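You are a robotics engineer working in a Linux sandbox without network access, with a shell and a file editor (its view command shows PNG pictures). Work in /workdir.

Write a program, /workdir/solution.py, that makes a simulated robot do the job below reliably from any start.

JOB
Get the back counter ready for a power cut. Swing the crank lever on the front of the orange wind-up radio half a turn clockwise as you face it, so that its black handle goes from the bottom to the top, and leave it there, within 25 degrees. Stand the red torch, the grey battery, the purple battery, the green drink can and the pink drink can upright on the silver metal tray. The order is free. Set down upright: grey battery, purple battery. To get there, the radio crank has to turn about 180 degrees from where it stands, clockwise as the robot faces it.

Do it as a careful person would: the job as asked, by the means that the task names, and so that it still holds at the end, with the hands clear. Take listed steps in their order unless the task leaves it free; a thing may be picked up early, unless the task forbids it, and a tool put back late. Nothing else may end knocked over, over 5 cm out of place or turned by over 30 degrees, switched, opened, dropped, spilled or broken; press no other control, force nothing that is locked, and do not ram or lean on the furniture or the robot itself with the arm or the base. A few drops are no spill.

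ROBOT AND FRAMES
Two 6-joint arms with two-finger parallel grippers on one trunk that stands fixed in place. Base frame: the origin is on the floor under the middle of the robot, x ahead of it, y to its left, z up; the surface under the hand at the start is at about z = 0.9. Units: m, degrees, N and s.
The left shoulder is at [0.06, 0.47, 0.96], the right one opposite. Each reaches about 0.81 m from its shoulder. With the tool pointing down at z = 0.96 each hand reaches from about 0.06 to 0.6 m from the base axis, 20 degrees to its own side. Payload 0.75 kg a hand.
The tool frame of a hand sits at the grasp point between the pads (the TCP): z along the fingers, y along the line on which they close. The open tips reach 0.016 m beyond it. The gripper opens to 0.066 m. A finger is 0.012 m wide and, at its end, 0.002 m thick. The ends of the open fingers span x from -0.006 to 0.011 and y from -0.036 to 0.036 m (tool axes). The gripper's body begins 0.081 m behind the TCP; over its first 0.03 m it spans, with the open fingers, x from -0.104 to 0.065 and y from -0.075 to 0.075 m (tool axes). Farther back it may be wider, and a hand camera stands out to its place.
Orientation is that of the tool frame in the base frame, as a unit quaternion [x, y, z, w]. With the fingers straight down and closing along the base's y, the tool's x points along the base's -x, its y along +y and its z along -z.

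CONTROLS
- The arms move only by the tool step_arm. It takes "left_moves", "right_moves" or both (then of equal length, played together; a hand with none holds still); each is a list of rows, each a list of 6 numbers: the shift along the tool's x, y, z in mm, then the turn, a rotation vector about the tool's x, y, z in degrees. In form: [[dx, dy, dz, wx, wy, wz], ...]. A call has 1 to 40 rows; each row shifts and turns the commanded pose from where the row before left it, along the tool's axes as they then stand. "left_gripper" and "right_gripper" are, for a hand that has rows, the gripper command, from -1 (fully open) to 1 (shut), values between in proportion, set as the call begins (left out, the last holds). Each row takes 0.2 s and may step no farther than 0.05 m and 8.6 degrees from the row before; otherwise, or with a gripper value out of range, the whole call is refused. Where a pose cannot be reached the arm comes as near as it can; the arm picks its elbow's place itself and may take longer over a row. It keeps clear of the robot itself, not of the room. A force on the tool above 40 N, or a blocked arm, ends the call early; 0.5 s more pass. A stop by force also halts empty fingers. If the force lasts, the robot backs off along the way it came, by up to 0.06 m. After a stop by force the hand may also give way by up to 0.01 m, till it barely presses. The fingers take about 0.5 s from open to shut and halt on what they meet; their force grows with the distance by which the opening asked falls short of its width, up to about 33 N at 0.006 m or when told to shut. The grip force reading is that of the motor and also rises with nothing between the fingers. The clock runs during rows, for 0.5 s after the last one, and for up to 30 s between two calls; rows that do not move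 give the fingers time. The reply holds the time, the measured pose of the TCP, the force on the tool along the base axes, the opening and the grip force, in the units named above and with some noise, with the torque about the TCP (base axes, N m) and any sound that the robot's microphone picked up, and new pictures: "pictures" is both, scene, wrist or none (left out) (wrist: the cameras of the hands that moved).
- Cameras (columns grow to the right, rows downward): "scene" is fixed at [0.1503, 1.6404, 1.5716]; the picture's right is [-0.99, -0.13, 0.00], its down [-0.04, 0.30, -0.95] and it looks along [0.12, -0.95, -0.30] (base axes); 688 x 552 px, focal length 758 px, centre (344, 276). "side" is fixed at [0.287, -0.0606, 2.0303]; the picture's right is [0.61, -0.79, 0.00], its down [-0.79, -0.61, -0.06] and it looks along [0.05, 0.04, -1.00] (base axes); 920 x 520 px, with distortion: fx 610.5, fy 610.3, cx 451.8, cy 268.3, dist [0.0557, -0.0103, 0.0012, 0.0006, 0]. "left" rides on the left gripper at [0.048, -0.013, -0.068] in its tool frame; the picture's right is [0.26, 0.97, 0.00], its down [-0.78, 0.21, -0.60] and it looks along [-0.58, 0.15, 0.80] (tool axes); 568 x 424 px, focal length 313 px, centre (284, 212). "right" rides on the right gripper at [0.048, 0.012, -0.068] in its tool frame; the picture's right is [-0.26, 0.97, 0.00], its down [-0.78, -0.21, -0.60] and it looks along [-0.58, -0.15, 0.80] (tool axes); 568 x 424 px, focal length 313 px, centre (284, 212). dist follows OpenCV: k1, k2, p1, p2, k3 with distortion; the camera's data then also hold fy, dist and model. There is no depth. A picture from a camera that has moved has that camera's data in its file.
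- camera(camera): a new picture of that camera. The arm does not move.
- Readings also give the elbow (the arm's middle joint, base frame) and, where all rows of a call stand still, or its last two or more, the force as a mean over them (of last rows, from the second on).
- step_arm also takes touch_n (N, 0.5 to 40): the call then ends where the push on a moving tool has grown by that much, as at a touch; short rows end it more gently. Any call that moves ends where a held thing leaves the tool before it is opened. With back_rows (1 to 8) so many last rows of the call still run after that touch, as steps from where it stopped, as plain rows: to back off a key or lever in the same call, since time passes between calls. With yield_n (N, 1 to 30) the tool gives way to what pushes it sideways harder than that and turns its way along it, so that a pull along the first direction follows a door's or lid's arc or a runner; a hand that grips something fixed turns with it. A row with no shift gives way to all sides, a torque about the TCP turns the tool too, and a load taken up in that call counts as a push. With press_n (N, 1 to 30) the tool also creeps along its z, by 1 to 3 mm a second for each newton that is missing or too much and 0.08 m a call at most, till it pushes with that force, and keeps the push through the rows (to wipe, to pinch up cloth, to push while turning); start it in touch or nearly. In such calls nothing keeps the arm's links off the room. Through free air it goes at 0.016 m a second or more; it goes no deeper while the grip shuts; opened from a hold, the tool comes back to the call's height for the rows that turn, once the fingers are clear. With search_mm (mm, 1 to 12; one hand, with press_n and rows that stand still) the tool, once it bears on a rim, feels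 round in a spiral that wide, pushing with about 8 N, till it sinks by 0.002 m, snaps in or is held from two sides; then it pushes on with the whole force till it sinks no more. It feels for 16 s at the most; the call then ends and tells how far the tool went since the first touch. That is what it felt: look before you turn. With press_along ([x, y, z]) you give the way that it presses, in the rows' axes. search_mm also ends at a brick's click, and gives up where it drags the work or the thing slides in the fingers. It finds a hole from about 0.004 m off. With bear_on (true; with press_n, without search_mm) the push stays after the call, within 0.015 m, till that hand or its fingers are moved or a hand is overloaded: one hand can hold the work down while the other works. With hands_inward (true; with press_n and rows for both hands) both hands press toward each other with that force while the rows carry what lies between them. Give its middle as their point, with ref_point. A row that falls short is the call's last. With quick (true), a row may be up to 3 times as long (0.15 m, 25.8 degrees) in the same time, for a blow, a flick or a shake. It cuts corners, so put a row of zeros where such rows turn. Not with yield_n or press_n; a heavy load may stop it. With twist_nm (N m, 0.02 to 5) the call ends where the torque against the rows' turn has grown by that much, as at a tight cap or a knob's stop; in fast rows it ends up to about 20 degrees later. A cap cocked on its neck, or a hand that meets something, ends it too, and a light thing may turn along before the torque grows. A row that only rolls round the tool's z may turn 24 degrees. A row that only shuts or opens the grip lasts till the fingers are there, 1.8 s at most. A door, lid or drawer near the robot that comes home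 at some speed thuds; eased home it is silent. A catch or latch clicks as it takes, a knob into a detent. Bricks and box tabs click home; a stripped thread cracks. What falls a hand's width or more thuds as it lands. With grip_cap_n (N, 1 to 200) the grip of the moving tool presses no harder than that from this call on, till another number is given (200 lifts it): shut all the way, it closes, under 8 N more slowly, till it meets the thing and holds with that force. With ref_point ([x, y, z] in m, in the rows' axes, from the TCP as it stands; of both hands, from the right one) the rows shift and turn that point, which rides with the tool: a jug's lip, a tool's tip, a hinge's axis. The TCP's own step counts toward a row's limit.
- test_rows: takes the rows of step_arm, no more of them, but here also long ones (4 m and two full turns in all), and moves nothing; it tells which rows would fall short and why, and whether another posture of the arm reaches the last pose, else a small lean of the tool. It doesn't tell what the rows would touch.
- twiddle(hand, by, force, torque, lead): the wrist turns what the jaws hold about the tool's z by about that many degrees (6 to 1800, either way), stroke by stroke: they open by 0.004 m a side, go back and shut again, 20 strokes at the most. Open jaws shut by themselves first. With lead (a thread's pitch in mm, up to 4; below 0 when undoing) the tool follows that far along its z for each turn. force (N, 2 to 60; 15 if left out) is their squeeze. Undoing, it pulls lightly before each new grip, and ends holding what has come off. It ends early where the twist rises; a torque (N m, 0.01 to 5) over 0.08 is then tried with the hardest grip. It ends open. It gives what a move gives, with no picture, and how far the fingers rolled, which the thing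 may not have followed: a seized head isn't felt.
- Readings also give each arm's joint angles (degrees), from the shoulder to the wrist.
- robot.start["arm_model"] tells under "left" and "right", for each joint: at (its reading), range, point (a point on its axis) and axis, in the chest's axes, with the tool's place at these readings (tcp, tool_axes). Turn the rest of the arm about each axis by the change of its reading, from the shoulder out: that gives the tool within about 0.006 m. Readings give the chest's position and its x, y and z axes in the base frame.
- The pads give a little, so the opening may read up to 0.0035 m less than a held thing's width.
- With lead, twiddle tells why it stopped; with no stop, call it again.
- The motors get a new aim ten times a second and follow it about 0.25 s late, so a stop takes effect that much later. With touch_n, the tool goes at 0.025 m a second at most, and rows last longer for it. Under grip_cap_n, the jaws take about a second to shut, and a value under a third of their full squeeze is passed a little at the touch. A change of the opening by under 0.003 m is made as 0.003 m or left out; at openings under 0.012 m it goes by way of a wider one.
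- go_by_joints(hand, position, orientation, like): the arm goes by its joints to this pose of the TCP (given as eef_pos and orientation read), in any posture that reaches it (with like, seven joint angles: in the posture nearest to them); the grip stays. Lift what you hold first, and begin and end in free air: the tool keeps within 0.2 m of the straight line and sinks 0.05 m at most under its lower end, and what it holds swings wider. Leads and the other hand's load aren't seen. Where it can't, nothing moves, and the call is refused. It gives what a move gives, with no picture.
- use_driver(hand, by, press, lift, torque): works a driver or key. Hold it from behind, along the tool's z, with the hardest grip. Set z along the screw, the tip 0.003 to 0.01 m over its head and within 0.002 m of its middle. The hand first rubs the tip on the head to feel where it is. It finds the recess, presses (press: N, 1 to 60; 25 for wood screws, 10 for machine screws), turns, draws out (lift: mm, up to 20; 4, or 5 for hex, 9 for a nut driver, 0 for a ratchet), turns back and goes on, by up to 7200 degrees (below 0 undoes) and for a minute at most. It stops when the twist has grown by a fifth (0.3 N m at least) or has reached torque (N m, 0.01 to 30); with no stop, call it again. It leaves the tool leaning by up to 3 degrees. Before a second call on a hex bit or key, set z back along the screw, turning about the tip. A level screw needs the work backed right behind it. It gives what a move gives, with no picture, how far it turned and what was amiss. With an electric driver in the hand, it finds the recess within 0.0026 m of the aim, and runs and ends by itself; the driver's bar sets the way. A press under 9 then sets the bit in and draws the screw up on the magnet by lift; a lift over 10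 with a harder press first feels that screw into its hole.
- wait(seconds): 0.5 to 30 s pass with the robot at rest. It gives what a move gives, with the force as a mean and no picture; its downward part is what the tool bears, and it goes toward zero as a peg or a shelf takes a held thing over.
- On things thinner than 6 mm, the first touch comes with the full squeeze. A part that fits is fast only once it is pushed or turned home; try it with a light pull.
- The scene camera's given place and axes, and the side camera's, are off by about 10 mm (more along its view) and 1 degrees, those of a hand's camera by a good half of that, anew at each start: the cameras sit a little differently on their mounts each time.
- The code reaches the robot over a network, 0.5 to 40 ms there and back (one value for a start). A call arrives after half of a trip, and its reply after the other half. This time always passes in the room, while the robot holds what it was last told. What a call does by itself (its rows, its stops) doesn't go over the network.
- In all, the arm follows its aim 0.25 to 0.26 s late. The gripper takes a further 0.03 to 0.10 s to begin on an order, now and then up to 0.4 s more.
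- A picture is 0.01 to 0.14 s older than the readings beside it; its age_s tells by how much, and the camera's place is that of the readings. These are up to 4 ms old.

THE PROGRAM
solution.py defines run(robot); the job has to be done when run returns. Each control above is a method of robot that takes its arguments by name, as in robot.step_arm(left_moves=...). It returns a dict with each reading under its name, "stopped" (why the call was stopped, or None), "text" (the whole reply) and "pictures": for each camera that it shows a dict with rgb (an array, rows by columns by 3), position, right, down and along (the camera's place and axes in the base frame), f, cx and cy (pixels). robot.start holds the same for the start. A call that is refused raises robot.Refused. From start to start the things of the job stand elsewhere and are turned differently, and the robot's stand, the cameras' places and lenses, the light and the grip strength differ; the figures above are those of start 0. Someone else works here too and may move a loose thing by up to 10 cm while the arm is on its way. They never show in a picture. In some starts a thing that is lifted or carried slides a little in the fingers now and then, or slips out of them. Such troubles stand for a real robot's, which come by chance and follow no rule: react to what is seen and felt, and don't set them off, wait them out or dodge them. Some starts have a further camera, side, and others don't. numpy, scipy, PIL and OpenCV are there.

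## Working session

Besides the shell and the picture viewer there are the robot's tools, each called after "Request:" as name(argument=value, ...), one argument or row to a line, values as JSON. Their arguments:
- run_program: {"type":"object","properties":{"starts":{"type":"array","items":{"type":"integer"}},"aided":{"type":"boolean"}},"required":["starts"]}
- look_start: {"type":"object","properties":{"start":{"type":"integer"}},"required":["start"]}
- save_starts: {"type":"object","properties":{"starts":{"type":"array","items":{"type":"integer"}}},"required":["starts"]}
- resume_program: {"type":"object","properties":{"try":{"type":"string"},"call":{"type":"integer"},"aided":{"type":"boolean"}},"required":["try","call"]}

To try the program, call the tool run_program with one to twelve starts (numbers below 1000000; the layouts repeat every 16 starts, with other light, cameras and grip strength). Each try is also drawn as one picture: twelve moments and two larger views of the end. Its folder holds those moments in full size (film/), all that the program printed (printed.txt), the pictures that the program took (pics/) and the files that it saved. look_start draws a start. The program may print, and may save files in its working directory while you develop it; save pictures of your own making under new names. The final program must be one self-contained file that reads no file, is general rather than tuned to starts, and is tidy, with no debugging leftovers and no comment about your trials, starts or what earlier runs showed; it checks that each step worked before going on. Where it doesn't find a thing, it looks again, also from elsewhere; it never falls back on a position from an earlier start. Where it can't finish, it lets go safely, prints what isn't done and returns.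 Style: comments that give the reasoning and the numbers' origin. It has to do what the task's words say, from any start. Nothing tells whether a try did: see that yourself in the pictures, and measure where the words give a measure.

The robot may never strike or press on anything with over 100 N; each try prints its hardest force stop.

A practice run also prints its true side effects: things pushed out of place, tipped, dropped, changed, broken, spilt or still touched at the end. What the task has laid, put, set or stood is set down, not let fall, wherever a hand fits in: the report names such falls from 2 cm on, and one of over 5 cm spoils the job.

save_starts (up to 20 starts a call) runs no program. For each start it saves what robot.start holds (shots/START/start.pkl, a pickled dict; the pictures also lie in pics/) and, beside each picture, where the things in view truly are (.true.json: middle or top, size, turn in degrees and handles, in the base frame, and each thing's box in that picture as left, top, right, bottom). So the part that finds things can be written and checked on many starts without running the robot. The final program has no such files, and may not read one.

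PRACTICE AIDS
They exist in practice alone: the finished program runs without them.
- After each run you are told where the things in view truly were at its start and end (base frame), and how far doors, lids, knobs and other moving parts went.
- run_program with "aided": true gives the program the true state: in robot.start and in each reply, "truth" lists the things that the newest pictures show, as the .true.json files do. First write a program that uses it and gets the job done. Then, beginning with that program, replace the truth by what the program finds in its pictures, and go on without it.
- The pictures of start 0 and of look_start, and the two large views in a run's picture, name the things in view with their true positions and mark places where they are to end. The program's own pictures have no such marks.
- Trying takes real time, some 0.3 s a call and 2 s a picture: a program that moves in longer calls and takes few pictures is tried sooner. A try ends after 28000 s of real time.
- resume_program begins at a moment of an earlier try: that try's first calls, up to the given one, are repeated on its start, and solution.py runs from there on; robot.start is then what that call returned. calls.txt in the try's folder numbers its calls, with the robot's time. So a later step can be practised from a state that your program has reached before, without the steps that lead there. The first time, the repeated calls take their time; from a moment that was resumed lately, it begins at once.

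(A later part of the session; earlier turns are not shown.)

```bash
cd /workdir && cat src/10_geom.py src/20_view.py src/50_reach.py
```

```text
from collections import Counter, defaultdict, namedtuple
from copy import copy

import cv2
import numpy as np
from scipy.spatial.transform import Rotation

TOP = 0.9                       # height of the counter
UP = np.array([0.0, 0.0, 1.0])
HANDS = ("left", "right")
SHOULDER = {"left": np.array([0.06, 0.47, 0.96]), "right": np.array([0.06, -0.47, 0.96])}
INWARD = {"left": -1, "right": 1}   # sign of the azimuths that point toward the other arm
OPEN = 0.066                    # widest opening of a gripper
UPPER_ARM, FOREARM, WRIST_TO_TCP = 0.3059, 0.3, 0.2     # from robot.start["arm_model"]
RNG = np.random.default_rng(0)


# ---------------------------------------------------------------- geometry

def unit(v):
    return v / (np.linalg.norm(v, axis=-1, keepdims=True) + 1e-12)


def turn(vector):
    """Rotation matrix of a rotation vector in radians."""
    return cv2.Rodrigues(np.asarray(vector, float).reshape(3))[0]


def turn_vector(matrix):
    return Rotation.from_matrix(matrix).as_rotvec()


def tool_axes(poses):
    """Axes of poses given as (x, y, z, azimuth, lean, roll): the fingers lean from straight down
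    toward the azimuth, and with no roll they close along a level line."""
    azimuth, lean, roll = (np.radians(poses[..., k:k + 1]) for k in (3, 4, 5))
    ahead = np.cos(azimuth) * [1, 0, 0] + np.sin(azimuth) * [0, 1, 0]
    left, z = np.cross(UP, ahead), np.sin(lean) * ahead - np.cos(lean) * UP
    x = np.cross(left, z)
    return np.stack([np.cos(roll) * x + np.sin(roll) * left, np.cos(roll) * left - np.sin(roll) * x, z], -1)


def make_poses(points, azimuth, lean, roll=0.0):
    return np.stack(np.broadcast_arrays(*np.moveaxis(points, -1, 0), azimuth, lean, roll), -1).astype(float)


def shifted(poses, shift):
    return poses + np.concatenate([shift, 0 * shift], -1)


def backed(poses, distance):
    return shifted(poses, -distance * tool_axes(poses)[..., 2])


def heading(vector):
    return np.degrees(np.arctan2(vector[..., 1], vector[..., 0]))


def wrapped(degrees):
    return (degrees + 180) % 360 - 180


def at_height(points, z):
    level = np.asarray(points, float)[..., :2]
    return np.concatenate([level, np.full_like(level[..., :1], z)], -1)


def level_distance(a, b):
    return float(np.hypot(a[0] - b[0], a[1] - b[1]))


def elbow_for(hand, wrist):
    """Where the elbow is, and the angles of the shoulder (from upright) and of the elbow."""
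    span = wrist - SHOULDER[hand]
    length = np.linalg.norm(span, axis=-1)
    inner, outer = (np.arccos(np.clip((a ** 2 + length ** 2 - b ** 2) / (2 * a * length), -1, 1))
                    for a, b in ((UPPER_ARM, FOREARM), (FOREARM, UPPER_ARM)))
    pitch = np.arccos(span[..., 2] / length) - inner
    upper = np.sin(pitch)[..., None] * unit(span * [1, 1, 0]) + np.cos(pitch)[..., None] * UP
    return SHOULDER[hand] + UPPER_ARM * upper, np.stack([pitch, inner + outer], -1)


def wrist_joints(hand, tcp, axes):
    """The axes of the three joints that meet in the wrist, as columns."""
    wrist = tcp - WRIST_TO_TCP * axes[:, 2]
    forearm = unit(wrist - elbow_for(hand, wrist)[0])
    return np.array([forearm, unit(np.cross(forearm, axes[:, 2])), axes[:, 2]]).T


def ramp(x, zero, one):
    return np.clip((x - zero) / (one - zero), 0, 1)


def maximise(score, start, spread, rounds, samples=192):
    """Cross-entropy search: (best value, best row) of a function that scores many rows at once."""
    mean, root = np.array(start, float), np.diag(spread)
    best = mean
    for _ in range(rounds):
        rows = mean + RNG.normal(size=(samples, len(mean))) @ root.T
        rows[0] = best
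        values = score(rows)
        elite = rows[np.argsort(-values)[:samples // 8]]
        best, steps, mean = elite[0], elite - mean, elite.mean(0)
        root = np.linalg.cholesky(0.5 * steps.T @ steps / len(steps) + 0.25 * root @ root.T)
    return float(values.max()), best


# ---------------------------------------------------------------- pictures

DIRECTIONS = 12     # edge directions that are told apart
TILT_NOISE = 0.022  # radians by which the tilt that one picture shows differs from the hand's usual one


def log_colours(rgb, blur):
    """Log brightness, log red/green and log green/blue. The ratios hardly change with the light;
    the 14 keeps the grain of dark pixels out of them."""
    x = np.log(cv2.GaussianBlur(rgb.astype(np.float32), (0, 0), blur) + 14)
    return x.mean(2), x[..., 0] - x[..., 1], x[..., 1] - x[..., 2]


def colour_maps(rgb):
    """How much each pixel is of each colour, 0 to 1. The limits lie between the ratios that the
    paints show: wood (0.3, 0.45), radio (0.63, 0.8), torch (1.25, 0.1), pink can (0.65, 0.15, and
    0.27, -0.14 where it mirrors the ceiling), purple cell (0.55, -0.7), bare metal and grey (0.05, 0.05)."""
    light, rg, gb = log_colours(rgb, 1.2)
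    lit = ramp(light, 3.6, 4.0)
    grey = ramp(np.hypot(rg - 0.04, 1.3 * (gb - 0.04)), 0.3, 0.17) * lit
    return {
        "grey": grey,
        "dark grey": grey * ramp(light - np.percentile(light, 80), -0.15, -0.35),
        "red": ramp(rg, 0.7, 0.9) * ramp(gb, 0.65, 0.45),
        "pink": ramp(rg, 0.38, 0.5) * ramp(rg, 1.0, 0.85) * ramp(rg - gb, 0.03, 0.2) * ramp(gb, -0.3, -0.15),
        "pale pink": ramp(rg, 0.1, 0.2) * ramp(rg, 0.65, 0.5) * ramp(gb, 0.02, -0.06) * ramp(gb, -0.5, -0.35),
        "green": ramp(0.35 * gb - rg, 0.0, 0.15) * ramp(gb, 0.1, 0.25),
        "purple": ramp(gb, -0.05, -0.3) * ramp(rg, 0.0, 0.15),
        "orange": ramp(rg, 0.42, 0.52) * ramp(gb, 0.52, 0.66),
        "blue": ramp(rg, -0.1, -0.25) * ramp(gb, -0.15, -0.3),
        "black": ramp(light, 4.4, 4.0) * ramp(np.hypot(rg, gb), 0.55, 0.35),
    }


def edge_maps(rgb):
    """One map for each direction, near 1 on the ridge of an edge that runs that way."""
    x = cv2.GaussianBlur(rgb.astype(np.float32), (0, 0), 0.9)
    light = x.mean(2)
    layers = np.dstack([light, 1.5 * cv2.GaussianBlur(np.diff(x, axis=2), (0, 0), 0.9)])
    ambient = 8 * (cv2.GaussianBlur(light, (0, 0), 4)[..., None] + 14)     # 8 is Sobel's gain
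    gx = cv2.Sobel(layers, cv2.CV_32F, 1, 0) / ambient
    gy = cv2.Sobel(layers, cv2.CV_32F, 0, 1) / ambient
    xx, yy, xy = (gx * gx).sum(2), (gy * gy).sum(2), (gx * gy).sum(2)
    energy = xx + yy + 1e-9
    # A slope of 3 % a pixel counts half: more than the wood's grain, less than any outline.
    ridge = (energy / cv2.dilate(energy, np.ones((3, 3), np.uint8))) ** 2 * energy / (energy + 0.03 ** 2)
    angles = np.arange(DIRECTIONS, dtype=np.float32) * np.float32(2 * np.pi / DIRECTIONS)
    return [ridge * np.clip(((xx - yy) * np.cos(a) + 2 * xy * np.sin(a)) / energy, 0, 1) ** 4 for a in angles]


def finger_outlines(width):
    """Corners of each finger as its hand's camera sees it (tool frame): the outer edge, the tip
    and the inner edge. Triangulated from pictures at several openings."""
    corners = np.array([[0.0147, 0.0206, -0.0285], [0.0055, 0.0015, 0.016],
                        [-0.0043, 0.0, 0.016], [-0.0195, 0.004, -0.0285]]) + [0, width / 2, 0]
    return corners, corners * [1, -1, 1]


class Bias:
    """How a hand truly stands against its readings. The TCP itself is read well, but each wrist joint
    is off by a few degrees. That is learnt, by least squares, from how the upright things and the
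    square radio appear."""

    def __init__(self, hand):
        self.hand, self.mount = hand, np.zeros(3)       # the camera's shift from its given place
        self.weights, self.evidence = np.diag(np.radians([2.5, 1.8, 4.0]) ** -2), np.zeros(3)

    def tilt(self, tcp, axes):
        """The rotation vector from the axes as read to the true ones, and how far that may be off."""
        joints, spread = wrist_joints(self.hand, tcp, axes), np.linalg.inv(self.weights)
        return joints @ spread @ self.evidence, np.sqrt(np.trace(joints @ spread @ joints.T) / 3 + TILT_NOISE ** 2)

    def learn(self, view, tilt):
        """Take in the tilt that a view had left; an upright thing tells only its x and y."""
        rows = wrist_joints(self.hand, view.tcp, view.tool)[:len(tilt)]
        self.weights += rows.T @ rows / TILT_NOISE ** 2
        self.evidence += rows.T @ (view.tilt[:len(tilt)] + tilt) / TILT_NOISE ** 2


class View:
    """A picture of a hand's camera, made ready for matching models against it."""

    def __init__(self, picture, pose, width, bias):
        self.picture, self.bias, (self.tcp, self.tool) = picture, bias, pose
        self.rgb, self.focal, self.centre = picture["rgb"], picture["f"], np.array([picture["cx"], picture["cy"]])
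        self.colours, self.edges = colour_maps(self.rgb), {}
        self.align()
        free = np.zeros(self.rgb.shape[:2], np.uint8)
        free[1:-1, 1:-1] = 1
        for corners in finger_outlines(width):
            a, b, c, d = self.project(self.tcp + corners @ (turn(self.tilt) @ self.tool).T)
            cv2.fillPoly(free, [np.int32([b + 6 * (a - b), b, c, c + 6 * (d - c)])], 0)
        self.free = cv2.erode(free, np.ones((7, 7), np.uint8))

    def align(self):
        """Place the camera by what is known of its hand's bias now."""
        self.tilt, self.doubt = self.bias.tilt(self.tcp, self.tool)
        self.axes = turn(self.tilt) @ np.array([self.picture[name] for name in ("right", "down", "along")]).T
        self.eye = self.tcp + turn(self.tilt) @ (self.picture["position"] - self.tcp + self.tool @ self.bias.mount)
        return self

    def without(self, patches):
        """The same view with some patches, and the black of an arm, counted as out of sight."""
        view = copy(self)
        view.free = self.free * (cv2.dilate(self.colours["black"], np.ones((5, 5), np.uint8)) < 0.5)
        for patch in patches:
            cv2.fillConvexPoly(view.free, patch, 0)
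        return view

    def project(self, points):
        local = (points - self.eye) @ self.axes
        return local[..., :2] / np.maximum(local[..., 2:], 0.002) * self.focal + self.centre

    def index(self, pixels):
        rows, columns = self.free.shape
        return (np.clip(pixels[..., 1], 0, rows - 1).astype(int),
                np.clip(pixels[..., 0], 0, columns - 1).astype(int))

    def shows(self, point):
        return (abs(self.project(point) - self.centre) < self.centre).all()

    def edges_at(self, shrink, wide):
        """Edge maps of the picture made 2**shrink times smaller, with narrow or wide ridges."""
        if (shrink, wide) not in self.edges:
            maps = edge_maps(cv2.resize(self.rgb, None, fx=0.5 ** shrink, fy=0.5 ** shrink,
                                        interpolation=cv2.INTER_AREA))
            disc = cv2.getStructuringElement(cv2.MORPH_ELLIPSE, (5, 5))
            self.edges[shrink, False] = np.array([1.4 * cv2.GaussianBlur(m, (0, 0), 0.7) for m in maps])
            # Lettering is edge all over once widened, so half of the neighbourhood's mean is taken off.
            self.edges[shrink, True] = np.array([1.3 * cv2.GaussianBlur(m, (0, 0), 1.5) - 0.65 * cv2.blur(m, (19, 19))
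                                                 for m in (cv2.dilate(m, disc) for m in maps)])
        return self.edges[shrink, wide]

    def edge_match(self, points, tangents, weights, shrink, wide):
        """(share of an outline that lies on edges, share of it that is in sight)."""
        pixels = self.project(points)
        along = self.project(points + 0.01 * tangents) - pixels
        weights = weights * np.sqrt(np.hypot(along[..., 0], along[..., 1]))
        direction = np.round(np.arctan2(along[..., 0], -along[..., 1]) * DIRECTIONS / np.pi).astype(int)
        i, j = self.index(pixels)
        seen = weights * self.free[i, j] / (weights.sum(-1, keepdims=True) + 1e-9)
        found = self.edges_at(shrink, wide)[direction % DIRECTIONS, i >> shrink, j >> shrink]
        return (seen * found).sum(-1), seen.sum(-1)

    def colour_match(self, colour, points, weights=1.0):
        """(share of the points that show a colour, share of them that is in sight)."""
        i, j = self.index(self.project(points))
        weights = np.broadcast_to(weights, i.shape)
        seen = weights * self.free[i, j] / (weights.sum(-1, keepdims=True) + 1e-9)
        return (seen * self.colours[colour][i, j]).sum(-1), seen.sum(-1)


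def fit_mount(hand, pictures, pose):
    """How far the camera sits from its given place (tool frame), told by where the black fingers
    show. Several pictures are merged, so that the ground behind the fingers is bright all round."""
    merged = dict(pictures[-1], rgb=np.percentile([p["rgb"] for p in pictures], 75, axis=0))
    view = View(merged, pose, OPEN, Bias(hand))
    dark = (1 / (1 + (merged["rgb"].max(2) / 100) ** 6)).astype(np.float32)
    points, normals = [], []
    for side, (a, b, c, d) in zip((-1, 1), finger_outlines(OPEN)):
        for start, end, count in ((b + 0.6 * (a - b), b, 20), (b, c, 10), (c, c + 0.8 * (d - c), 20)):
            line = view.tcp + np.linspace(start, end, count) @ view.tool.T
            du, dv = unit(view.project(line[-1]) - view.project(line[0]))
            points += list(line)
            normals += [[side * dv, -side * du]] * count
    points, normals, mount = np.array(points), np.array(normals), np.zeros(3)
    for blur, spread in ((12, 0.006), (4, 0.002), (1.5, 0.0006)):
        soft = cv2.GaussianBlur(dark, (0, 0), blur)

        def contrast(mounts):
            pixels = view.project(points - (mounts @ view.tool.T)[:, None])
            return (soft[view.index(pixels - blur * normals)] - soft[view.index(pixels + blur * normals)]).mean(1)

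        quality, mount = maximise(contrast, mount, [spread] * 3, 8)
    return quality, mount


# ---------------------------------------------------------------- reach and clearance

SAG = 0.008     # how far under its aim a moving hand may well be


def risk(gap):
    """Cost of a gap: 1 at a touch, and falling by e with each usual error of the hand's place."""
    return np.exp(np.minimum(-gap / 0.008, 6))


def arm_shape(hand, poses):
    """Elbow and wrist for tool poses, and how much reach is left (m; a joint's degree counts 2 mm)."""
    x, y, z = np.moveaxis(tool_axes(poses * [1, 1, 1, 1, 1, 0]), -1, 0)
    wrist = poses[..., :3] - WRIST_TO_TCP * z
    span, (elbow, angles) = wrist - SHOULDER[hand], elbow_for(hand, wrist)
    length, forearm, side = np.linalg.norm(span, axis=-1), unit(wrist - elbow), unit(np.cross(UP, span))
    bend = np.degrees(np.arccos(np.clip((forearm * z).sum(-1), -1, 1)))
    swivel = np.degrees(np.arctan2((z * side).sum(-1), (z * np.cross(side, forearm)).sum(-1)))
    roll = np.degrees(np.arctan2((forearm * y).sum(-1), -(forearm * x).sum(-1))) + poses[..., 5]
    # The wrist also keeps away from being straight, where it would have to flip over.
    degrees = np.min([81 - np.degrees(angles[..., 0]), 126 - bend, bend - 5, 125 - abs(swivel), 175 - abs(roll)], 0)
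    # Near a straight elbow, its friction reads as a force that can stop the arm in free air.
    short = UPPER_ARM + FOREARM - 0.002 - length
    spare = np.min([2 * short, 0.6 * short, span[..., 0] - 0.03, length - 0.15, 0.002 * degrees], 0)
    return elbow, wrist, spare


def braced(hand, pose, force, lead=(0, 0)):
    """The (point, axes) to command so that the tool, held at a pose, pushes with a force. The joints
    give way like springs; their N m a radian are fitted to the lag that the readings show. The
    shoulder and the elbow are sent further by their `lead`."""
    point, axes = pose[:3], tool_axes(pose)
    elbow, wrist, _ = arm_shape(hand, pose)
    shoulder, (forearm, hinge, _) = SHOULDER[hand], wrist_joints(hand, point, axes).T
    side = unit(np.cross(UP, wrist - shoulder))
    for joint, axis, stiffness, extra in ((wrist, hinge, 60, 0), (wrist, forearm, 60, 0), (elbow, side, 250, lead[1]),
                                          (shoulder, side, 190, lead[0]), (shoulder, UP, 210, 0)):
        give = turn(axis * (np.cross(pose[:3] - joint, force) @ axis / stiffness + extra))
        point, axes = joint + give @ (point - joint), give @ axes
    return point, axes


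def hand_balls(hand, width):
    """Balls (x, y, z, radius in the tool frame) that cover the fingers, the body and the camera."""
    finger = [(0.002, 0.002, 0.009, 0.006), (0.001, 0.005, -0.005, 0.01), (0, 0.008, -0.022, 0.015),
              (0, 0.015, -0.042, 0.021), (0, 0.02, -0.065, 0.025)]
    body = [(-0.008, 0.055, -0.1, 0.024), (0.016, 0.055, -0.1, 0.022), (0, 0.025, -0.105, 0.03)]
    return np.array([(x, s * (width / 2 + y), z, r) for x, y, z, r in finger for s in (1, -1)]
                    + [(x, s * y, z, r) for x, y, z, r in body for s in (1, -1)]
                    + [(0.053, 0.013 * INWARD[hand], -0.076, 0.016), (0.042, 0.013 * INWARD[hand], -0.1, 0.016),
                       (-0.082, 0, -0.103, 0.03), (-0.065, 0, -0.12, 0.028), (-0.035, 0, -0.13, 0.025),
                       (0, 0, -0.135, 0.035), (0, 0, -0.165, 0.035), (0, 0, -0.2, 0.035)])


def prism(middle, half=(0, 0), radius=0.0, bottom=0.0, top=TOP, yaw=0.0):
    """An upright obstacle: a rectangle grown by a radius."""
    return (float(middle[0]), float(middle[1]), yaw, *half, radius, bottom, top)


def level_gap(obstacle, x, y):
    """Level distance from places to a prism's outline."""
    middle_x, middle_y, yaw, half_x, half_y, radius = np.float32(obstacle[:6])
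    u, v = x - middle_x, y - middle_y
    if half_x or half_y:
        u, v = (np.maximum(abs(u * np.cos(yaw) + v * np.sin(yaw)) - half_x, 0),
                np.maximum(abs(v * np.cos(yaw) - u * np.sin(yaw)) - half_y, 0))
    return np.sqrt(u * u + v * v) - radius


class Sweep:
    """The room that an arm takes at many poses."""

    def __init__(self, hand, poses, balls):
        tcp, axes = poses[..., :3], tool_axes(poses)
        elbow, wrist, self.spare = arm_shape(hand, poses)
        forearm = wrist[..., None, :] + np.linspace(0.15, 1, 7)[:, None] * (elbow - wrist)[..., None, :]
        centres = np.concatenate([tcp[..., None, :] + balls[:, :3] @ np.swapaxes(axes, -1, -2), forearm], -2)
        self.x, self.y, self.z = np.ascontiguousarray(np.moveaxis(centres, -1, 0), np.float32)
        self.radii = np.float32(np.r_[balls[:, 3], np.full(7, 0.035)])

    def gap(self, obstacle):
        """Least distance to a prism, for each pose."""
        bottom, top = np.float32(obstacle[6:])
        level, over = level_gap(obstacle, self.x, self.y), np.maximum(self.z - top, bottom - self.z)
        outside = np.sqrt(np.maximum(level, 0) ** 2 + np.maximum(over, 0) ** 2)
        return (outside + np.minimum(np.maximum(level, over), 0) - self.radii).min(-1)

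    def cost(self, obstacles):
        return risk(self.spare) + sum(risk(self.gap(obstacle)) for obstacle in obstacles)


def to_polar(hand, poses):
    """Poses as (radius, bearing, z, azimuth less bearing, lean, roll) about the arm's shoulder.
    Straight lines in these numbers are what the arm does most easily."""
    span = poses[..., :3] - SHOULDER[hand]
    polar = poses.copy()
    polar[..., 0], polar[..., 1] = np.hypot(span[..., 0], span[..., 1]), heading(span)
    polar[..., 3] -= polar[..., 1]
    return polar


def from_polar(hand, polar):
    poses, bearing = np.array(polar, float), np.radians(np.asarray(polar)[..., 1])
    poses[..., 3] += poses[..., 1]
    poses[..., :2] = SHOULDER[hand][:2] + poses[..., :1] * np.stack([np.cos(bearing), np.sin(bearing)], -1)
    return poses


def within_reach(hand, poses):
    """The poses, each nudged as little as will do to be one that the arm reaches."""
    polar, nudges = to_polar(hand, poses), np.r_[np.eye(6), -np.eye(6)] * [0.002, 0, 0, 0.5, 0.5, 1]
    for _ in range(80):
        short = arm_shape(hand, from_polar(hand, polar))[2] < 0
        if not short.any():
            break
        polar[short] += nudges[arm_shape(hand, from_polar(hand, polar[short, None] + nudges))[2].argmax(1)]
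    return from_polar(hand, polar)


def find_route(hand, start, goal, balls, obstacles, edge=None):
    """Poses from start to goal by way of two free corners. For a load, the counter's edge is given:
    it stays behind that and low where it can, so that it comes to no harm if it slips."""
    ends = to_polar(hand, np.array([start, goal]))
    metres = np.array([1, np.radians(ends[:, 0].mean()), 1, 0.002, 0.002, 0.001])

    def routes(rows, count):
        corners = ends[0] + np.array([[0], [0.2], [0.8], [1]]) * (ends[1] - ends[0]) + np.zeros((len(rows), 1, 1))
        corners[:, 1:3, :5] += rows.reshape(-1, 2, 5) / metres[:5]
        corners[..., 2] = np.maximum(corners[..., 2], ends[:, 2].min())
        legs = corners[:, :3, None] + np.linspace(0, 1, count + 1)[1:, None] * np.diff(corners, axis=1)[:, :, None]
        lengths = np.linalg.norm(np.diff(corners, axis=1) * metres, axis=-1)
        return from_polar(hand, legs.reshape(len(rows), -1, 6)), np.repeat(lengths / count, count, 1)

    def score(rows):
        poses, steps = routes(rows, 9)
        cost = Sweep(hand, shifted(poses, -SAG * UP), balls).cost(obstacles)
        if edge is not None:
            cost += 0.25 * ramp(poses[..., 2] - ends[:, 2].max(), 0, 0.04) + 0.4 * ramp(poses[..., 0] - edge, 0.07, 0)
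        return -cost.max(1) - ((cost + 0.02) * steps).sum(1) / 0.05

    spread = np.tile([0.04, 0.04, 0.03, 0.02, 0.01], 2)
    searches = [maximise(score, np.tile([inward, 0, up, 0, 0], 2), spread, 8, 64) for inward, up in ((0, 0), (-0.04, 0.1))]
    row = max([(score(np.zeros((1, 10)))[0] + 0.05, np.zeros(10)), *searches], key=lambda result: result[0])[1]
    return routes(row[None], 9)[0][0]
```

```bash
cd /workdir && cat src/30_solids.py src/60_scene.py
```

```text
# ---------------------------------------------------------------- the things that stand

class Solid:
    """A shape that is round about an axis.

    sides: (radius, height, radius, height) of each stretch of its profile.
    rings: (radius, height, face, weight) of each circle that shows as an edge; face is 1 or -1
           where it bounds an end face, whose far half shows from that end as well.
    head:  (radius, height) of a wide part that can hide the rest.
    """

    def __init__(self, sides, rings, head=None):
        self.sides, self.head = np.array(sides), head
        self.radius, self.height = self.sides[:, [0, 2]].max(), max(ring[1] for ring in rings)
        samples = []
        for r0, z0, r1, z1 in sides:
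            count = max(2, round((z1 - z0) / 0.006))
            samples += [(r0 + (r1 - r0) * t, z0 + (z1 - z0) * t, (r1 - r0) / (z1 - z0), (z1 - z0) / count)
                        for t in (np.arange(count) + 0.5) / count]
        self.profile = np.array(samples).T
        self.rings = np.array([(*ring, a) for ring in rings for a in (np.arange(24) + 0.5) * np.pi / 12]).T

    def frame(self, eye, foot, axis):
        """Axes with z along the shape and x toward the camera, and the camera's x and z in them."""
        level = ((eye - foot) * axis).sum(-1, keepdims=True)
        toward = eye - foot - level * axis
        away = np.linalg.norm(toward, axis=-1, keepdims=True) + 1e-9
        return np.stack([toward / away, np.cross(axis, toward / away), axis], -2), away, level

    def in_sight(self, local, away, level):
        if self.head is None:
            return 1.0
        x, y, z = np.moveaxis(local, -1, 0)
        t = (self.head[1] - z) / (level - z + 1e-9)
        return ~((t > 0.002) & (t < 1) & (np.hypot(x + (away - x) * t, y * (1 - t)) < self.head[0]))

    def outline(self, eye, foot, axis):
        """Points, tangents and weights of the edges that show, for many poses at once."""
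        axes, away, level = self.frame(eye, foot, axis)
        r, z, slope, step = self.profile
        cos = np.clip((r + slope * (level - z)) / away, -1, 1)     # where the line of sight grazes it
        sin, one = np.sqrt(1 - cos * cos), np.ones_like(cos)
        points = [np.stack([r * cos, s * r * sin, z * one], -1) for s in (1, -1)]
        tangents = [np.stack([slope * cos, s * slope * sin, one], -1) * step[:, None] for s in (1, -1)]
        weights = [sin > 0.2] * 2
        r, z, face, weight, a = self.rings
        each = np.ones_like(away)[..., None]
        points.append(np.stack([r * np.cos(a), r * np.sin(a), z], -1) * each)
        tangents.append(np.stack([-r * np.sin(a), r * np.cos(a), 0 * a], -1) * each * np.pi / 12)
        weights.append(weight * ((np.cos(a) * away > r) | (face * (level - z) > 0)))
        points, tangents, weights = (np.concatenate(x, 1) for x in (points, tangents, weights))
        return foot[:, None] + points @ axes, tangents @ axes, weights * self.in_sight(points, away, level)

    def band(self, eye, foot, axis, low, high):
        """Points on the surface between two heights and points just beside it, each with weights."""
        axes, away, level = self.frame(eye, foot, axis)
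        if low == high:     # the top face, which shows from above only
            around = np.arange(8) * np.pi / 4
            for radii in ((0.3, 0.65), (1.25,)):
                local = np.array([[r * self.radius * np.cos(a), r * self.radius * np.sin(a), low]
                                  for r in radii for a in around])
                yield foot[:, None] + local @ axes, 1.0
            return
        z = np.linspace(low, high, max(2, round((high - low) / 0.015)))
        r = np.interp(z, self.profile[1], self.profile[0])
        graze = np.arccos(np.clip(r / away, 0, 1))
        for grow, shares in ((0.0, (-0.6, -0.3, 0.0, 0.3, 0.6)), (0.005, (-1, 1))):
            local = np.concatenate([np.stack([(r + grow) * np.cos(s * graze), (r + grow) * np.sin(s * graze),
                                              z + 0 * graze], -1) for s in shares], 1)
            yield foot[:, None] + local @ axes, self.in_sight(local, away, level)


# Profiles as measured in close pictures.
CAN = Solid([(0.029, 0.0094, 0.029, 0.1186), (0.029, 0.1186, 0.0263, 0.126)],
            [(0.029, 0.0094, -1, 0.7), (0.029, 0.0175, 0, 1.0), (0.029, 0.1175, 0, 1.0), (0.0263, 0.127, 0, 0.5),
             (0.024, 0.134, 1, 1.3)])
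TORCH = Solid([(0.0178, 0.0, 0.0178, 0.014), (0.0167, 0.014, 0.0167, 0.07), (0.0157, 0.07, 0.0157, 0.1043),
               (0.0157, 0.1043, 0.0256, 0.126), (0.0256, 0.126, 0.0256, 0.1385), (0.0265, 0.1385, 0.0265, 0.15)],
              [(0.0178, 0.0, -1, 1.0), (0.0265, 0.1385, 0, 1.0), (0.0265, 0.15, 1, 0.7)], head=(0.0265, 0.1385))
CELL = Solid([(0.0165, 0.0, 0.0165, 0.0585)], [(0.0165, 0.0, -1, 1.0), (0.0163, 0.0585, 1, 1.0)])

# Each thing's shape, and its colours as (colour, from height, to height, weight). The cans'
# labels are partly cream and mirror the wood, so their own colour weighs more where it shows.
LOOKS = {
    "red torch": (TORCH, [("red", 0.005, 0.132, 0.75), ("black", 0.141, 0.148, 0.25)]),
    "grey battery": (CELL, [("dark grey", 0.006, 0.052, 1.0)]),
    "purple battery": (CELL, [("purple", 0.006, 0.055, 1.0)]),
    "green can": (CAN, [("green", 0.022, 0.114, 0.7), ("pink", 0.022, 0.114, -0.7), ("grey", 0.131, 0.131, 0.7)]),
    "pink can": (CAN, [("pink", 0.022, 0.114, 0.6), ("green", 0.022, 0.114, -0.7), ("grey", 0.131, 0.131, 0.7)]),
}
# A thing that lies is lit from above, which makes it paler, and a can's lid then mirrors the wood.
LYING_COLOURS = {"grey battery": [("grey", 0.006, 0.052, 0.8)],
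                 "green can": [("green", 0.022, 0.114, 1.0), ("grey", 0.119, 0.125, 0.3)],
                 "pink can": [("pale pink", 0.022, 0.114, 2.0), ("red", 0.022, 0.114, -1.0), ("grey", 0.119, 0.125, 0.3)]}
PRIOR = 0.004           # what a pose one usual error off costs, as a share of the outline
COUNTER_GRID = np.mgrid[0.22:0.8:0.006, -0.9:0.9:0.006].reshape(2, -1).T


def lies(axis):
    return axis[2] < 0.7


def colours_of(name, axis):
    return LYING_COLOURS.get(name, LOOKS[name][1]) if lies(axis) else LOOKS[name][1]


def colour_score(view, name, foot, axis):
    """High where a thing in this pose shows its colours and what lies beside it doesn't."""
    solid, bands = LOOKS[name][0], colours_of(name, axis[0])
    total = 0.0
    for colour, low, high, weight in bands:
        inside, beside = solid.band(view.eye, foot, axis, low, high)
        found, seen = view.colour_match(colour, *inside)
        total = total + weight * found / np.maximum(seen, 0.6)
        if weight > 0:
            found, seen = view.colour_match(colour, *beside)
            total = total - 0.6 * weight * found / np.maximum(seen, 0.3)
    return total


def peaks(rows, values, apart, count):
    """The best rows whose first two columns lie apart from each other."""
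    chosen, values = [], values.copy()
    while len(chosen) < count and len(values) and values.max() > 0.3:
        chosen.append(rows[values.argmax()])
        values[np.linalg.norm(rows[:, :2] - chosen[-1][:2], axis=1) < apart] = -1
    return chosen


def middle_of(solid, place, axis):
    """The middle of a thing that stands or lies at a place on the counter."""
    return at_height(place, TOP + (solid.radius if lies(axis) else solid.height / 2))


def place_error(view, point):
    """How far a seen place may be off: the hand's own error, and its tilt's over the distance."""
    return 0.004 + (view.doubt + 0.005) * np.linalg.norm(point - view.tcp)


class Sighting:
    """Where one picture shows a thing.

    foot, axis:  its pose as it appears from the hand; the fingers go by this.
    place:       the spot under its middle, with what is left of the camera's tilt taken out.
    error:       how far that may be off.
    rise:        how much higher it appears than it would on the counter.
    """

    def __init__(self, view, name, foot, axis, place, expected):
        solid = LOOKS[name][0]
        self.view, self.name, self.foot, self.axis, self.place = view, name, foot, axis, at_height(place, TOP)
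        middle = foot + axis * solid.height / 2
        self.range, self.error = np.linalg.norm(middle - view.eye), place_error(view, middle)
        self.rise = middle[2] - middle_of(solid, place, axis)[2]
        points, tangents, weights = solid.outline(view.eye, foot[None], axis[None])
        edges, seen = view.edge_match(points, tangents, weights, shrink_for(view, solid, middle, 110), False)
        self.seen = float(seen[0])
        self.enough = self.seen > (0.33 if expected else 0.6)      # less of it will do where it is known to be
        self.edges = float(edges[0]) / max(self.seen, 0.45 if expected else 0.6)
        self.colour = float(colour_score(view, name, foot[None], axis[None])[0])
        self.score = self.edges + 0.5 * self.colour
        self.hull = cv2.convexHull(np.float32(np.clip(view.project(points[0]), -2000, 2000)))

    def agrees(self, other):
        """Whether this fits another sighting, or what is believed of the thing."""
        return (lies(self.axis) == lies(other.axis)
                and level_distance(self.place, other.place) < 1.3 * (self.error + other.error))

    def overlap(self, other):
        """The share of this one's patch in the picture that the other's covers."""
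        return cv2.intersectConvexConvex(self.hull, other.hull)[0] / (cv2.contourArea(self.hull) + 1e-6)


def shrink_for(view, solid, middle, pixels):
    """How often to halve the picture till the thing is no wider than so many pixels."""
    width = 2 * solid.radius * view.focal / np.linalg.norm(middle - view.eye)
    return int(np.clip(np.ceil(np.log2(width / pixels)), 0, 2))


def fit_thing(view, name, place, axis=UP, trust=None):
    """Fit a thing near a place and an axis. The rows are x and y, a stretch along the line of sight
    and two tilts. For an upright thing these stand for the camera's error; a lying one may point
    anywhere, and it slopes a little where it rests on its head or on the tray's rim."""
    solid = LOOKS[name][0]
    seed, lying = middle_of(solid, place, axis), lies(axis)
    across, doubts = ([np.cross(UP, axis), UP], [0.5, 0.07]) if lying else (np.eye(3)[:2], view.doubt)

    def poses(rows):
        middle = view.eye + (at_height(rows, seed[2]) - view.eye) * np.exp(rows[:, 2:3])
        axes = unit(axis + rows[:, 3:] @ across)
        level = middle if lying else middle + np.cross(np.cross(axes, UP), middle - view.tcp)
        return middle - axes * solid.height / 2, axes, level

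    def score(rows, pixels, wide):
        foot, axes, level = poses(rows)
        edges, seen = view.edge_match(*solid.outline(view.eye, foot, axes), shrink_for(view, solid, seed, pixels), wide)
        odd = ((rows[:, 3:] / doubts) ** 2).sum(1) + ((level[:, 2] - seed[2]) / 0.007) ** 2
        if trust:
            odd += ((level - seed)[:, :2] ** 2).sum(1) / trust ** 2
        return edges + 0.3 * (1 - seen) + 0.3 * colour_score(view, name, foot, axes) - PRIOR * odd

    spread = [solid.radius / 3, solid.radius / 3, 0.04, 0.15 if lying else 0.03, 0.03]
    best, row = -9.0, None
    for _ in range(3):      # labels hold many edges, so one search alone can get stuck
        _, rough = maximise(lambda rows: score(rows, 60, True), [*seed[:2], 0, 0, 0], spread, 6)
        value, fine = maximise(lambda rows: score(rows, 110, False), rough, [0.001, 0.001, 0.02, 0.02, 0.02], 7, 128)
        if value > best:
            best, row = value, fine
        if best < 0.42:     # not worth another search
            break
    return Sighting(view, name, *(x[0] for x in poses(row[None])), expected=bool(trust))


def best_seeds(view, name, middles, axes, shortlist):
    """(place, axis) for the few poses that look most like the thing: a shortlist by colour, then by
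    its rough outline as well."""
    if not len(middles):
        return []
    solid = LOOKS[name][0]
    feet = middles - axes * solid.height / 2
    values = colour_score(view, name, feet, axes)
    middles, feet, axes, values = (x[np.argsort(-values)[:shortlist]] for x in (middles, feet, axes, values))
    shrinks = np.array([shrink_for(view, solid, middle, 45) for middle in middles])
    for shrink in set(shrinks):
        k = shrinks == shrink
        values[k] = 0.5 * values[k] + view.edge_match(*solid.outline(view.eye, feet[k], axes[k]), shrink, True)[0]
    return [(row[:3], row[3:]) for row in peaks(np.c_[middles, axes], values, 1.2 * solid.radius, 3)]


def standing_seeds(view, name):
    """Where on the counter the picture suggests the thing standing."""
    solid, bands = LOOKS[name]
    feet = at_height(COUNTER_GRID, TOP)
    feet = feet[np.linalg.norm(feet - view.eye, axis=1) < 0.8]
    colour = "grey" if solid is CAN else bands[0][0]
    heights = np.array([0.92, 0.96, 1.0] if solid is CAN else [0.25, 0.5, 0.75]) * solid.height
    feet = feet[view.colour_match(colour, feet[:, None] + heights[:, None] * UP)[0] > 0.25]
    return best_seeds(view, name, feet + UP * solid.height / 2, np.tile(UP, (len(feet), 1)), 600)


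def lying_seeds(view, name, last):
    """Where the picture suggests the thing lying, within a roll of its last place. The two ends of a
    can or a cell look much alike, but what topples ends with its top away from where it stood."""
    solid = LOOKS[name][0]
    middles = at_height(COUNTER_GRID, TOP + solid.radius)
    middles = middles[np.linalg.norm(middles - last.place, axis=1) < 0.3]
    around = 0.6 * solid.radius * np.array([[0, 0, 0], [1, 0, 0], [-1, 0, 0], [0, 1, 0], [0, -1, 0]])
    middles = middles[view.colour_match(colours_of(name, 0 * UP)[0][0], middles[:, None] + around)[0] > 0.15]
    angles = np.tile(np.radians(np.arange(0, 360, 15)), len(middles))
    middles, axes = np.repeat(middles, 24, 0), np.c_[np.cos(angles), np.sin(angles), 0 * angles]
    likely = (solid is TORCH) | ((axes * (last.axis if lies(last.axis) else middles - last.place)).sum(1) > 0)
    return best_seeds(view, name, middles[likely], axes[likely], 6000)

# ---------------------------------------------------------------- what is known of the counter

class Thing:
    """One of the five things: where it is believed to be, how far that may be off, and its axis
    from the foot to the top."""

    def __init__(self, name, place, error, axis=UP):
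        self.name, self.solid, self.place, self.error, self.axis = name, LOOKS[name][0], place, error, axis
        self.lost = False

    def top(self):
        return 2 * middle_of(self.solid, self.place, self.axis)[2] - TOP

    def prism(self, margin=0.0):
        half = (self.solid.height / 2 - 0.6 * self.solid.radius, 0) if lies(self.axis) else (0, 0)
        return prism(self.place, half, self.solid.radius + 0.5 * self.error + margin, top=self.top() + margin / 2,
                     yaw=float(np.radians(heading(self.axis))))

    def patch(self, view):
        """The outline of the part of a picture that it may take up."""
        ends = middle_of(self.solid, self.place, self.axis) + np.array([[-0.5], [0.5]]) * self.solid.height * self.axis
        around = unit(np.cross(self.axis, [[1, 0, 1], [1, 1, 1], [0, 1, 1], [-1, 1, 1]]))
        corners = ends[:, None] + (self.solid.radius + self.error) * np.r_[around, -around]
        return cv2.convexHull(np.int32(np.clip(view.project(corners.reshape(-1, 3)), -2000, 2000)))


class Scene:
    """What is known of the counter, kept up to date from every picture."""

    def __init__(self):
        self.things, self.boxes = {}, {}
        self.tray = self.pivot = None
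        self.pivot_error, self.angle = 0.03, 0.0
        self.failed = defaultdict(list)     # for each step, the grasps that didn't work

    def from_tray(self, local):
        spots = self.tray[0] + 1j * self.tray[1] + np.exp(1j * self.tray[2]) * (local[..., 0] + 1j * local[..., 1])
        return np.stack([spots.real, spots.imag, TOP + 0 * spots.real], -1)

    def to_tray(self, place):
        local = (place[0] - self.tray[0] + 1j * (place[1] - self.tray[1])) * np.exp(-1j * self.tray[2])
        return np.array([local.real, local.imag])

    def edge(self):
        """The counter's front edge; the radio is bolted down 0.435 behind it."""
        return self.pivot[0] - 0.435

    def prisms(self):
        return {name: thing.prism() for name, thing in self.things.items()}

    def obstacles(self, held=None):
        """What a route keeps off. A hand on its way is less sure of its place than one that has
        looked and settled, and a touch is enough to topple a thing, so these get a wide berth."""
        return [*self.fixtures(), *(thing.prism(0.02) for thing in self.things.values() if thing.name != held)]

    def fixtures(self, crank=True):
        """Everything but the five things. The counter's height is known better than any seen place,
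        so it is given a few millimetres low, which weighs its gap accordingly."""
        x, y, _ = self.pivot
        found = [prism((x + 0.1, 0), (0.53, 2), top=TOP - 0.006),
                 prism((x + 0.3, 0), (0.1, 2), top=3),                                  # wall
                 prism((x + 0.2, y + 0.7), (0.1, 0.4), bottom=1.15, top=3),             # key cabinet
                 prism((x + 0.044, y + 0.035), (0.044, 0.105), top=1.085),              # radio
                 prism((x + 0.08, y + 0.035), (0.01, 0.105), top=1.22),                 # its aerial
                 prism((x - 0.012, y + 0.11), radius=0.018, bottom=1.02, top=1.05)]     # its power switch
        if crank:
            side = CRANK_RADIUS * crank_arm(self.angle)[1] / 2
            found.append(prism((x - 0.04, y + side), (0.04, 0.012 + abs(side)), top=PIVOT_HEIGHT + 0.062))
        for name, pose in self.boxes.items():
            _, length, width, height = BOXES[name]
            found.append(prism(pose, (length / 2, width / 2), radius=0.015, top=TOP + height, yaw=pose[2]))
        for local, half in (((0.187, 0), (0.008, 0.13)), ((0, 0.127), (0.19, 0.008))):
            found += [prism(self.from_tray(s * np.array(local)), half, top=TOP + 0.016, yaw=self.tray[2]) for s in (1, -1)]
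        return found

    def missing(self, name):
        return name not in self.things or self.things[name].lost

    def on_tray(self, name):
        if self.missing(name) or lies(self.things[name].axis):
            return False
        thing = self.things[name]
        return bool((abs(self.to_tray(thing.place)) < TRAY_FLOOR - thing.solid.radius + 0.008).all())

    def plausible(self, sighting):
        """Clear enough, not a part of the radio, and no farther off than someone may have moved it."""
        x, y, _ = sighting.place - self.pivot
        return (sighting.score > 0.62 and sighting.enough and sighting.range < 0.7
                and not (x > -0.03 and abs(y - 0.035) < 0.15 + x)
                and (self.missing(sighting.name) or level_distance(sighting.place, self.things[sighting.name].place) < 0.15))

    def sightings(self, view):
        """The best reading of one picture: no thing twice, and no two things in one patch of it.
        Only a thing that has gone missing is looked for lying down."""
        rated = []
        for name in LOOKS:
            seeds, thing = standing_seeds(view, name), self.things.get(name)
            if thing and view.shows(at_height(thing.place, 0.2 * TOP + 0.8 * thing.top())):
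                rated.append((0.1, fit_thing(view, name, thing.place, thing.axis, thing.error + 0.005)))
            if thing and (thing.lost or lies(thing.axis)):
                seeds += lying_seeds(view, name, thing)
            rated += [(0.0, fit_thing(view, name, *seed)) for seed in seeds]
        kept = []
        for _, sighting in sorted(rated, key=lambda entry: -entry[0] - entry[1].score):
            if self.plausible(sighting) and not any(
                    other.name == sighting.name or sighting.overlap(other) > 0.55
                    or level_distance(other.place, sighting.place) < 0.03 for other in kept):
                kept.append(sighting)
        return kept

    def see_things(self, views):
        """Take in what some pictures show of the five things. Gives the nearest sighting of each."""
        found, nearest = [sighting for view in views for sighting in self.sightings(view)], {}
        for name in LOOKS:
            own = [sighting for sighting in found if sighting.name == name]
            groups = [[b for b in own if b.agrees(a)] for a in own]
            group = max(groups, key=lambda group: sum((s.score - 0.5) / s.error for s in group), default=None)
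            if not group:
                continue
            best = min(group, key=lambda sighting: sighting.error)
            place = np.average([s.place for s in group], 0, [s.error ** -2 for s in group])
            if not self.missing(name) and best.agrees(self.things[name]):
                thing = self.things[name]
                place = np.average([place, thing.place], 0, [best.error ** -2, thing.error ** -2])
                error = min(best.error, thing.error)
            elif max(sighting.score for sighting in group) > 0.72:      # a new place needs more proof
                error = best.error
            else:
                continue
            self.things[name], nearest[name] = Thing(name, place, error, best.axis if lies(best.axis) else UP), best
            for sighting in group:
                if sighting.score > 0.85 and sighting.seen > 0.55 and not lies(sighting.axis):
                    sighting.view.bias.learn(sighting.view, np.cross(sighting.axis, UP)[:2])
        return nearest

    def find_tray(self, views):
        """Where some pictures show the tray, and whether that is clearly not where it was."""
        views = [view.align().without([thing.patch(view) for thing in self.things.values()]) for view in views]
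        (here, _), (there, pose) = (fit_box(views, "tray", self.tray, within) for within in (0.012, 0.12))
        return pose, there > here + 0.12 * len(views) and level_distance(pose, self.tray) > 0.03

    def see_radio(self, view):
        """Take in the radio if the picture shows it clearly."""
        sighting = RadioSighting(view, self.pivot, self.pivot_error + 0.005)
        if sighting.score < 0.42:
            return None
        if sighting.score > 0.5:
            view.bias.learn(view, sighting.tilt)
        if sighting.error < self.pivot_error + 0.002:
            self.pivot, self.pivot_error = sighting.place, sighting.error
        self.angle = sighting.angle
        return sighting
```

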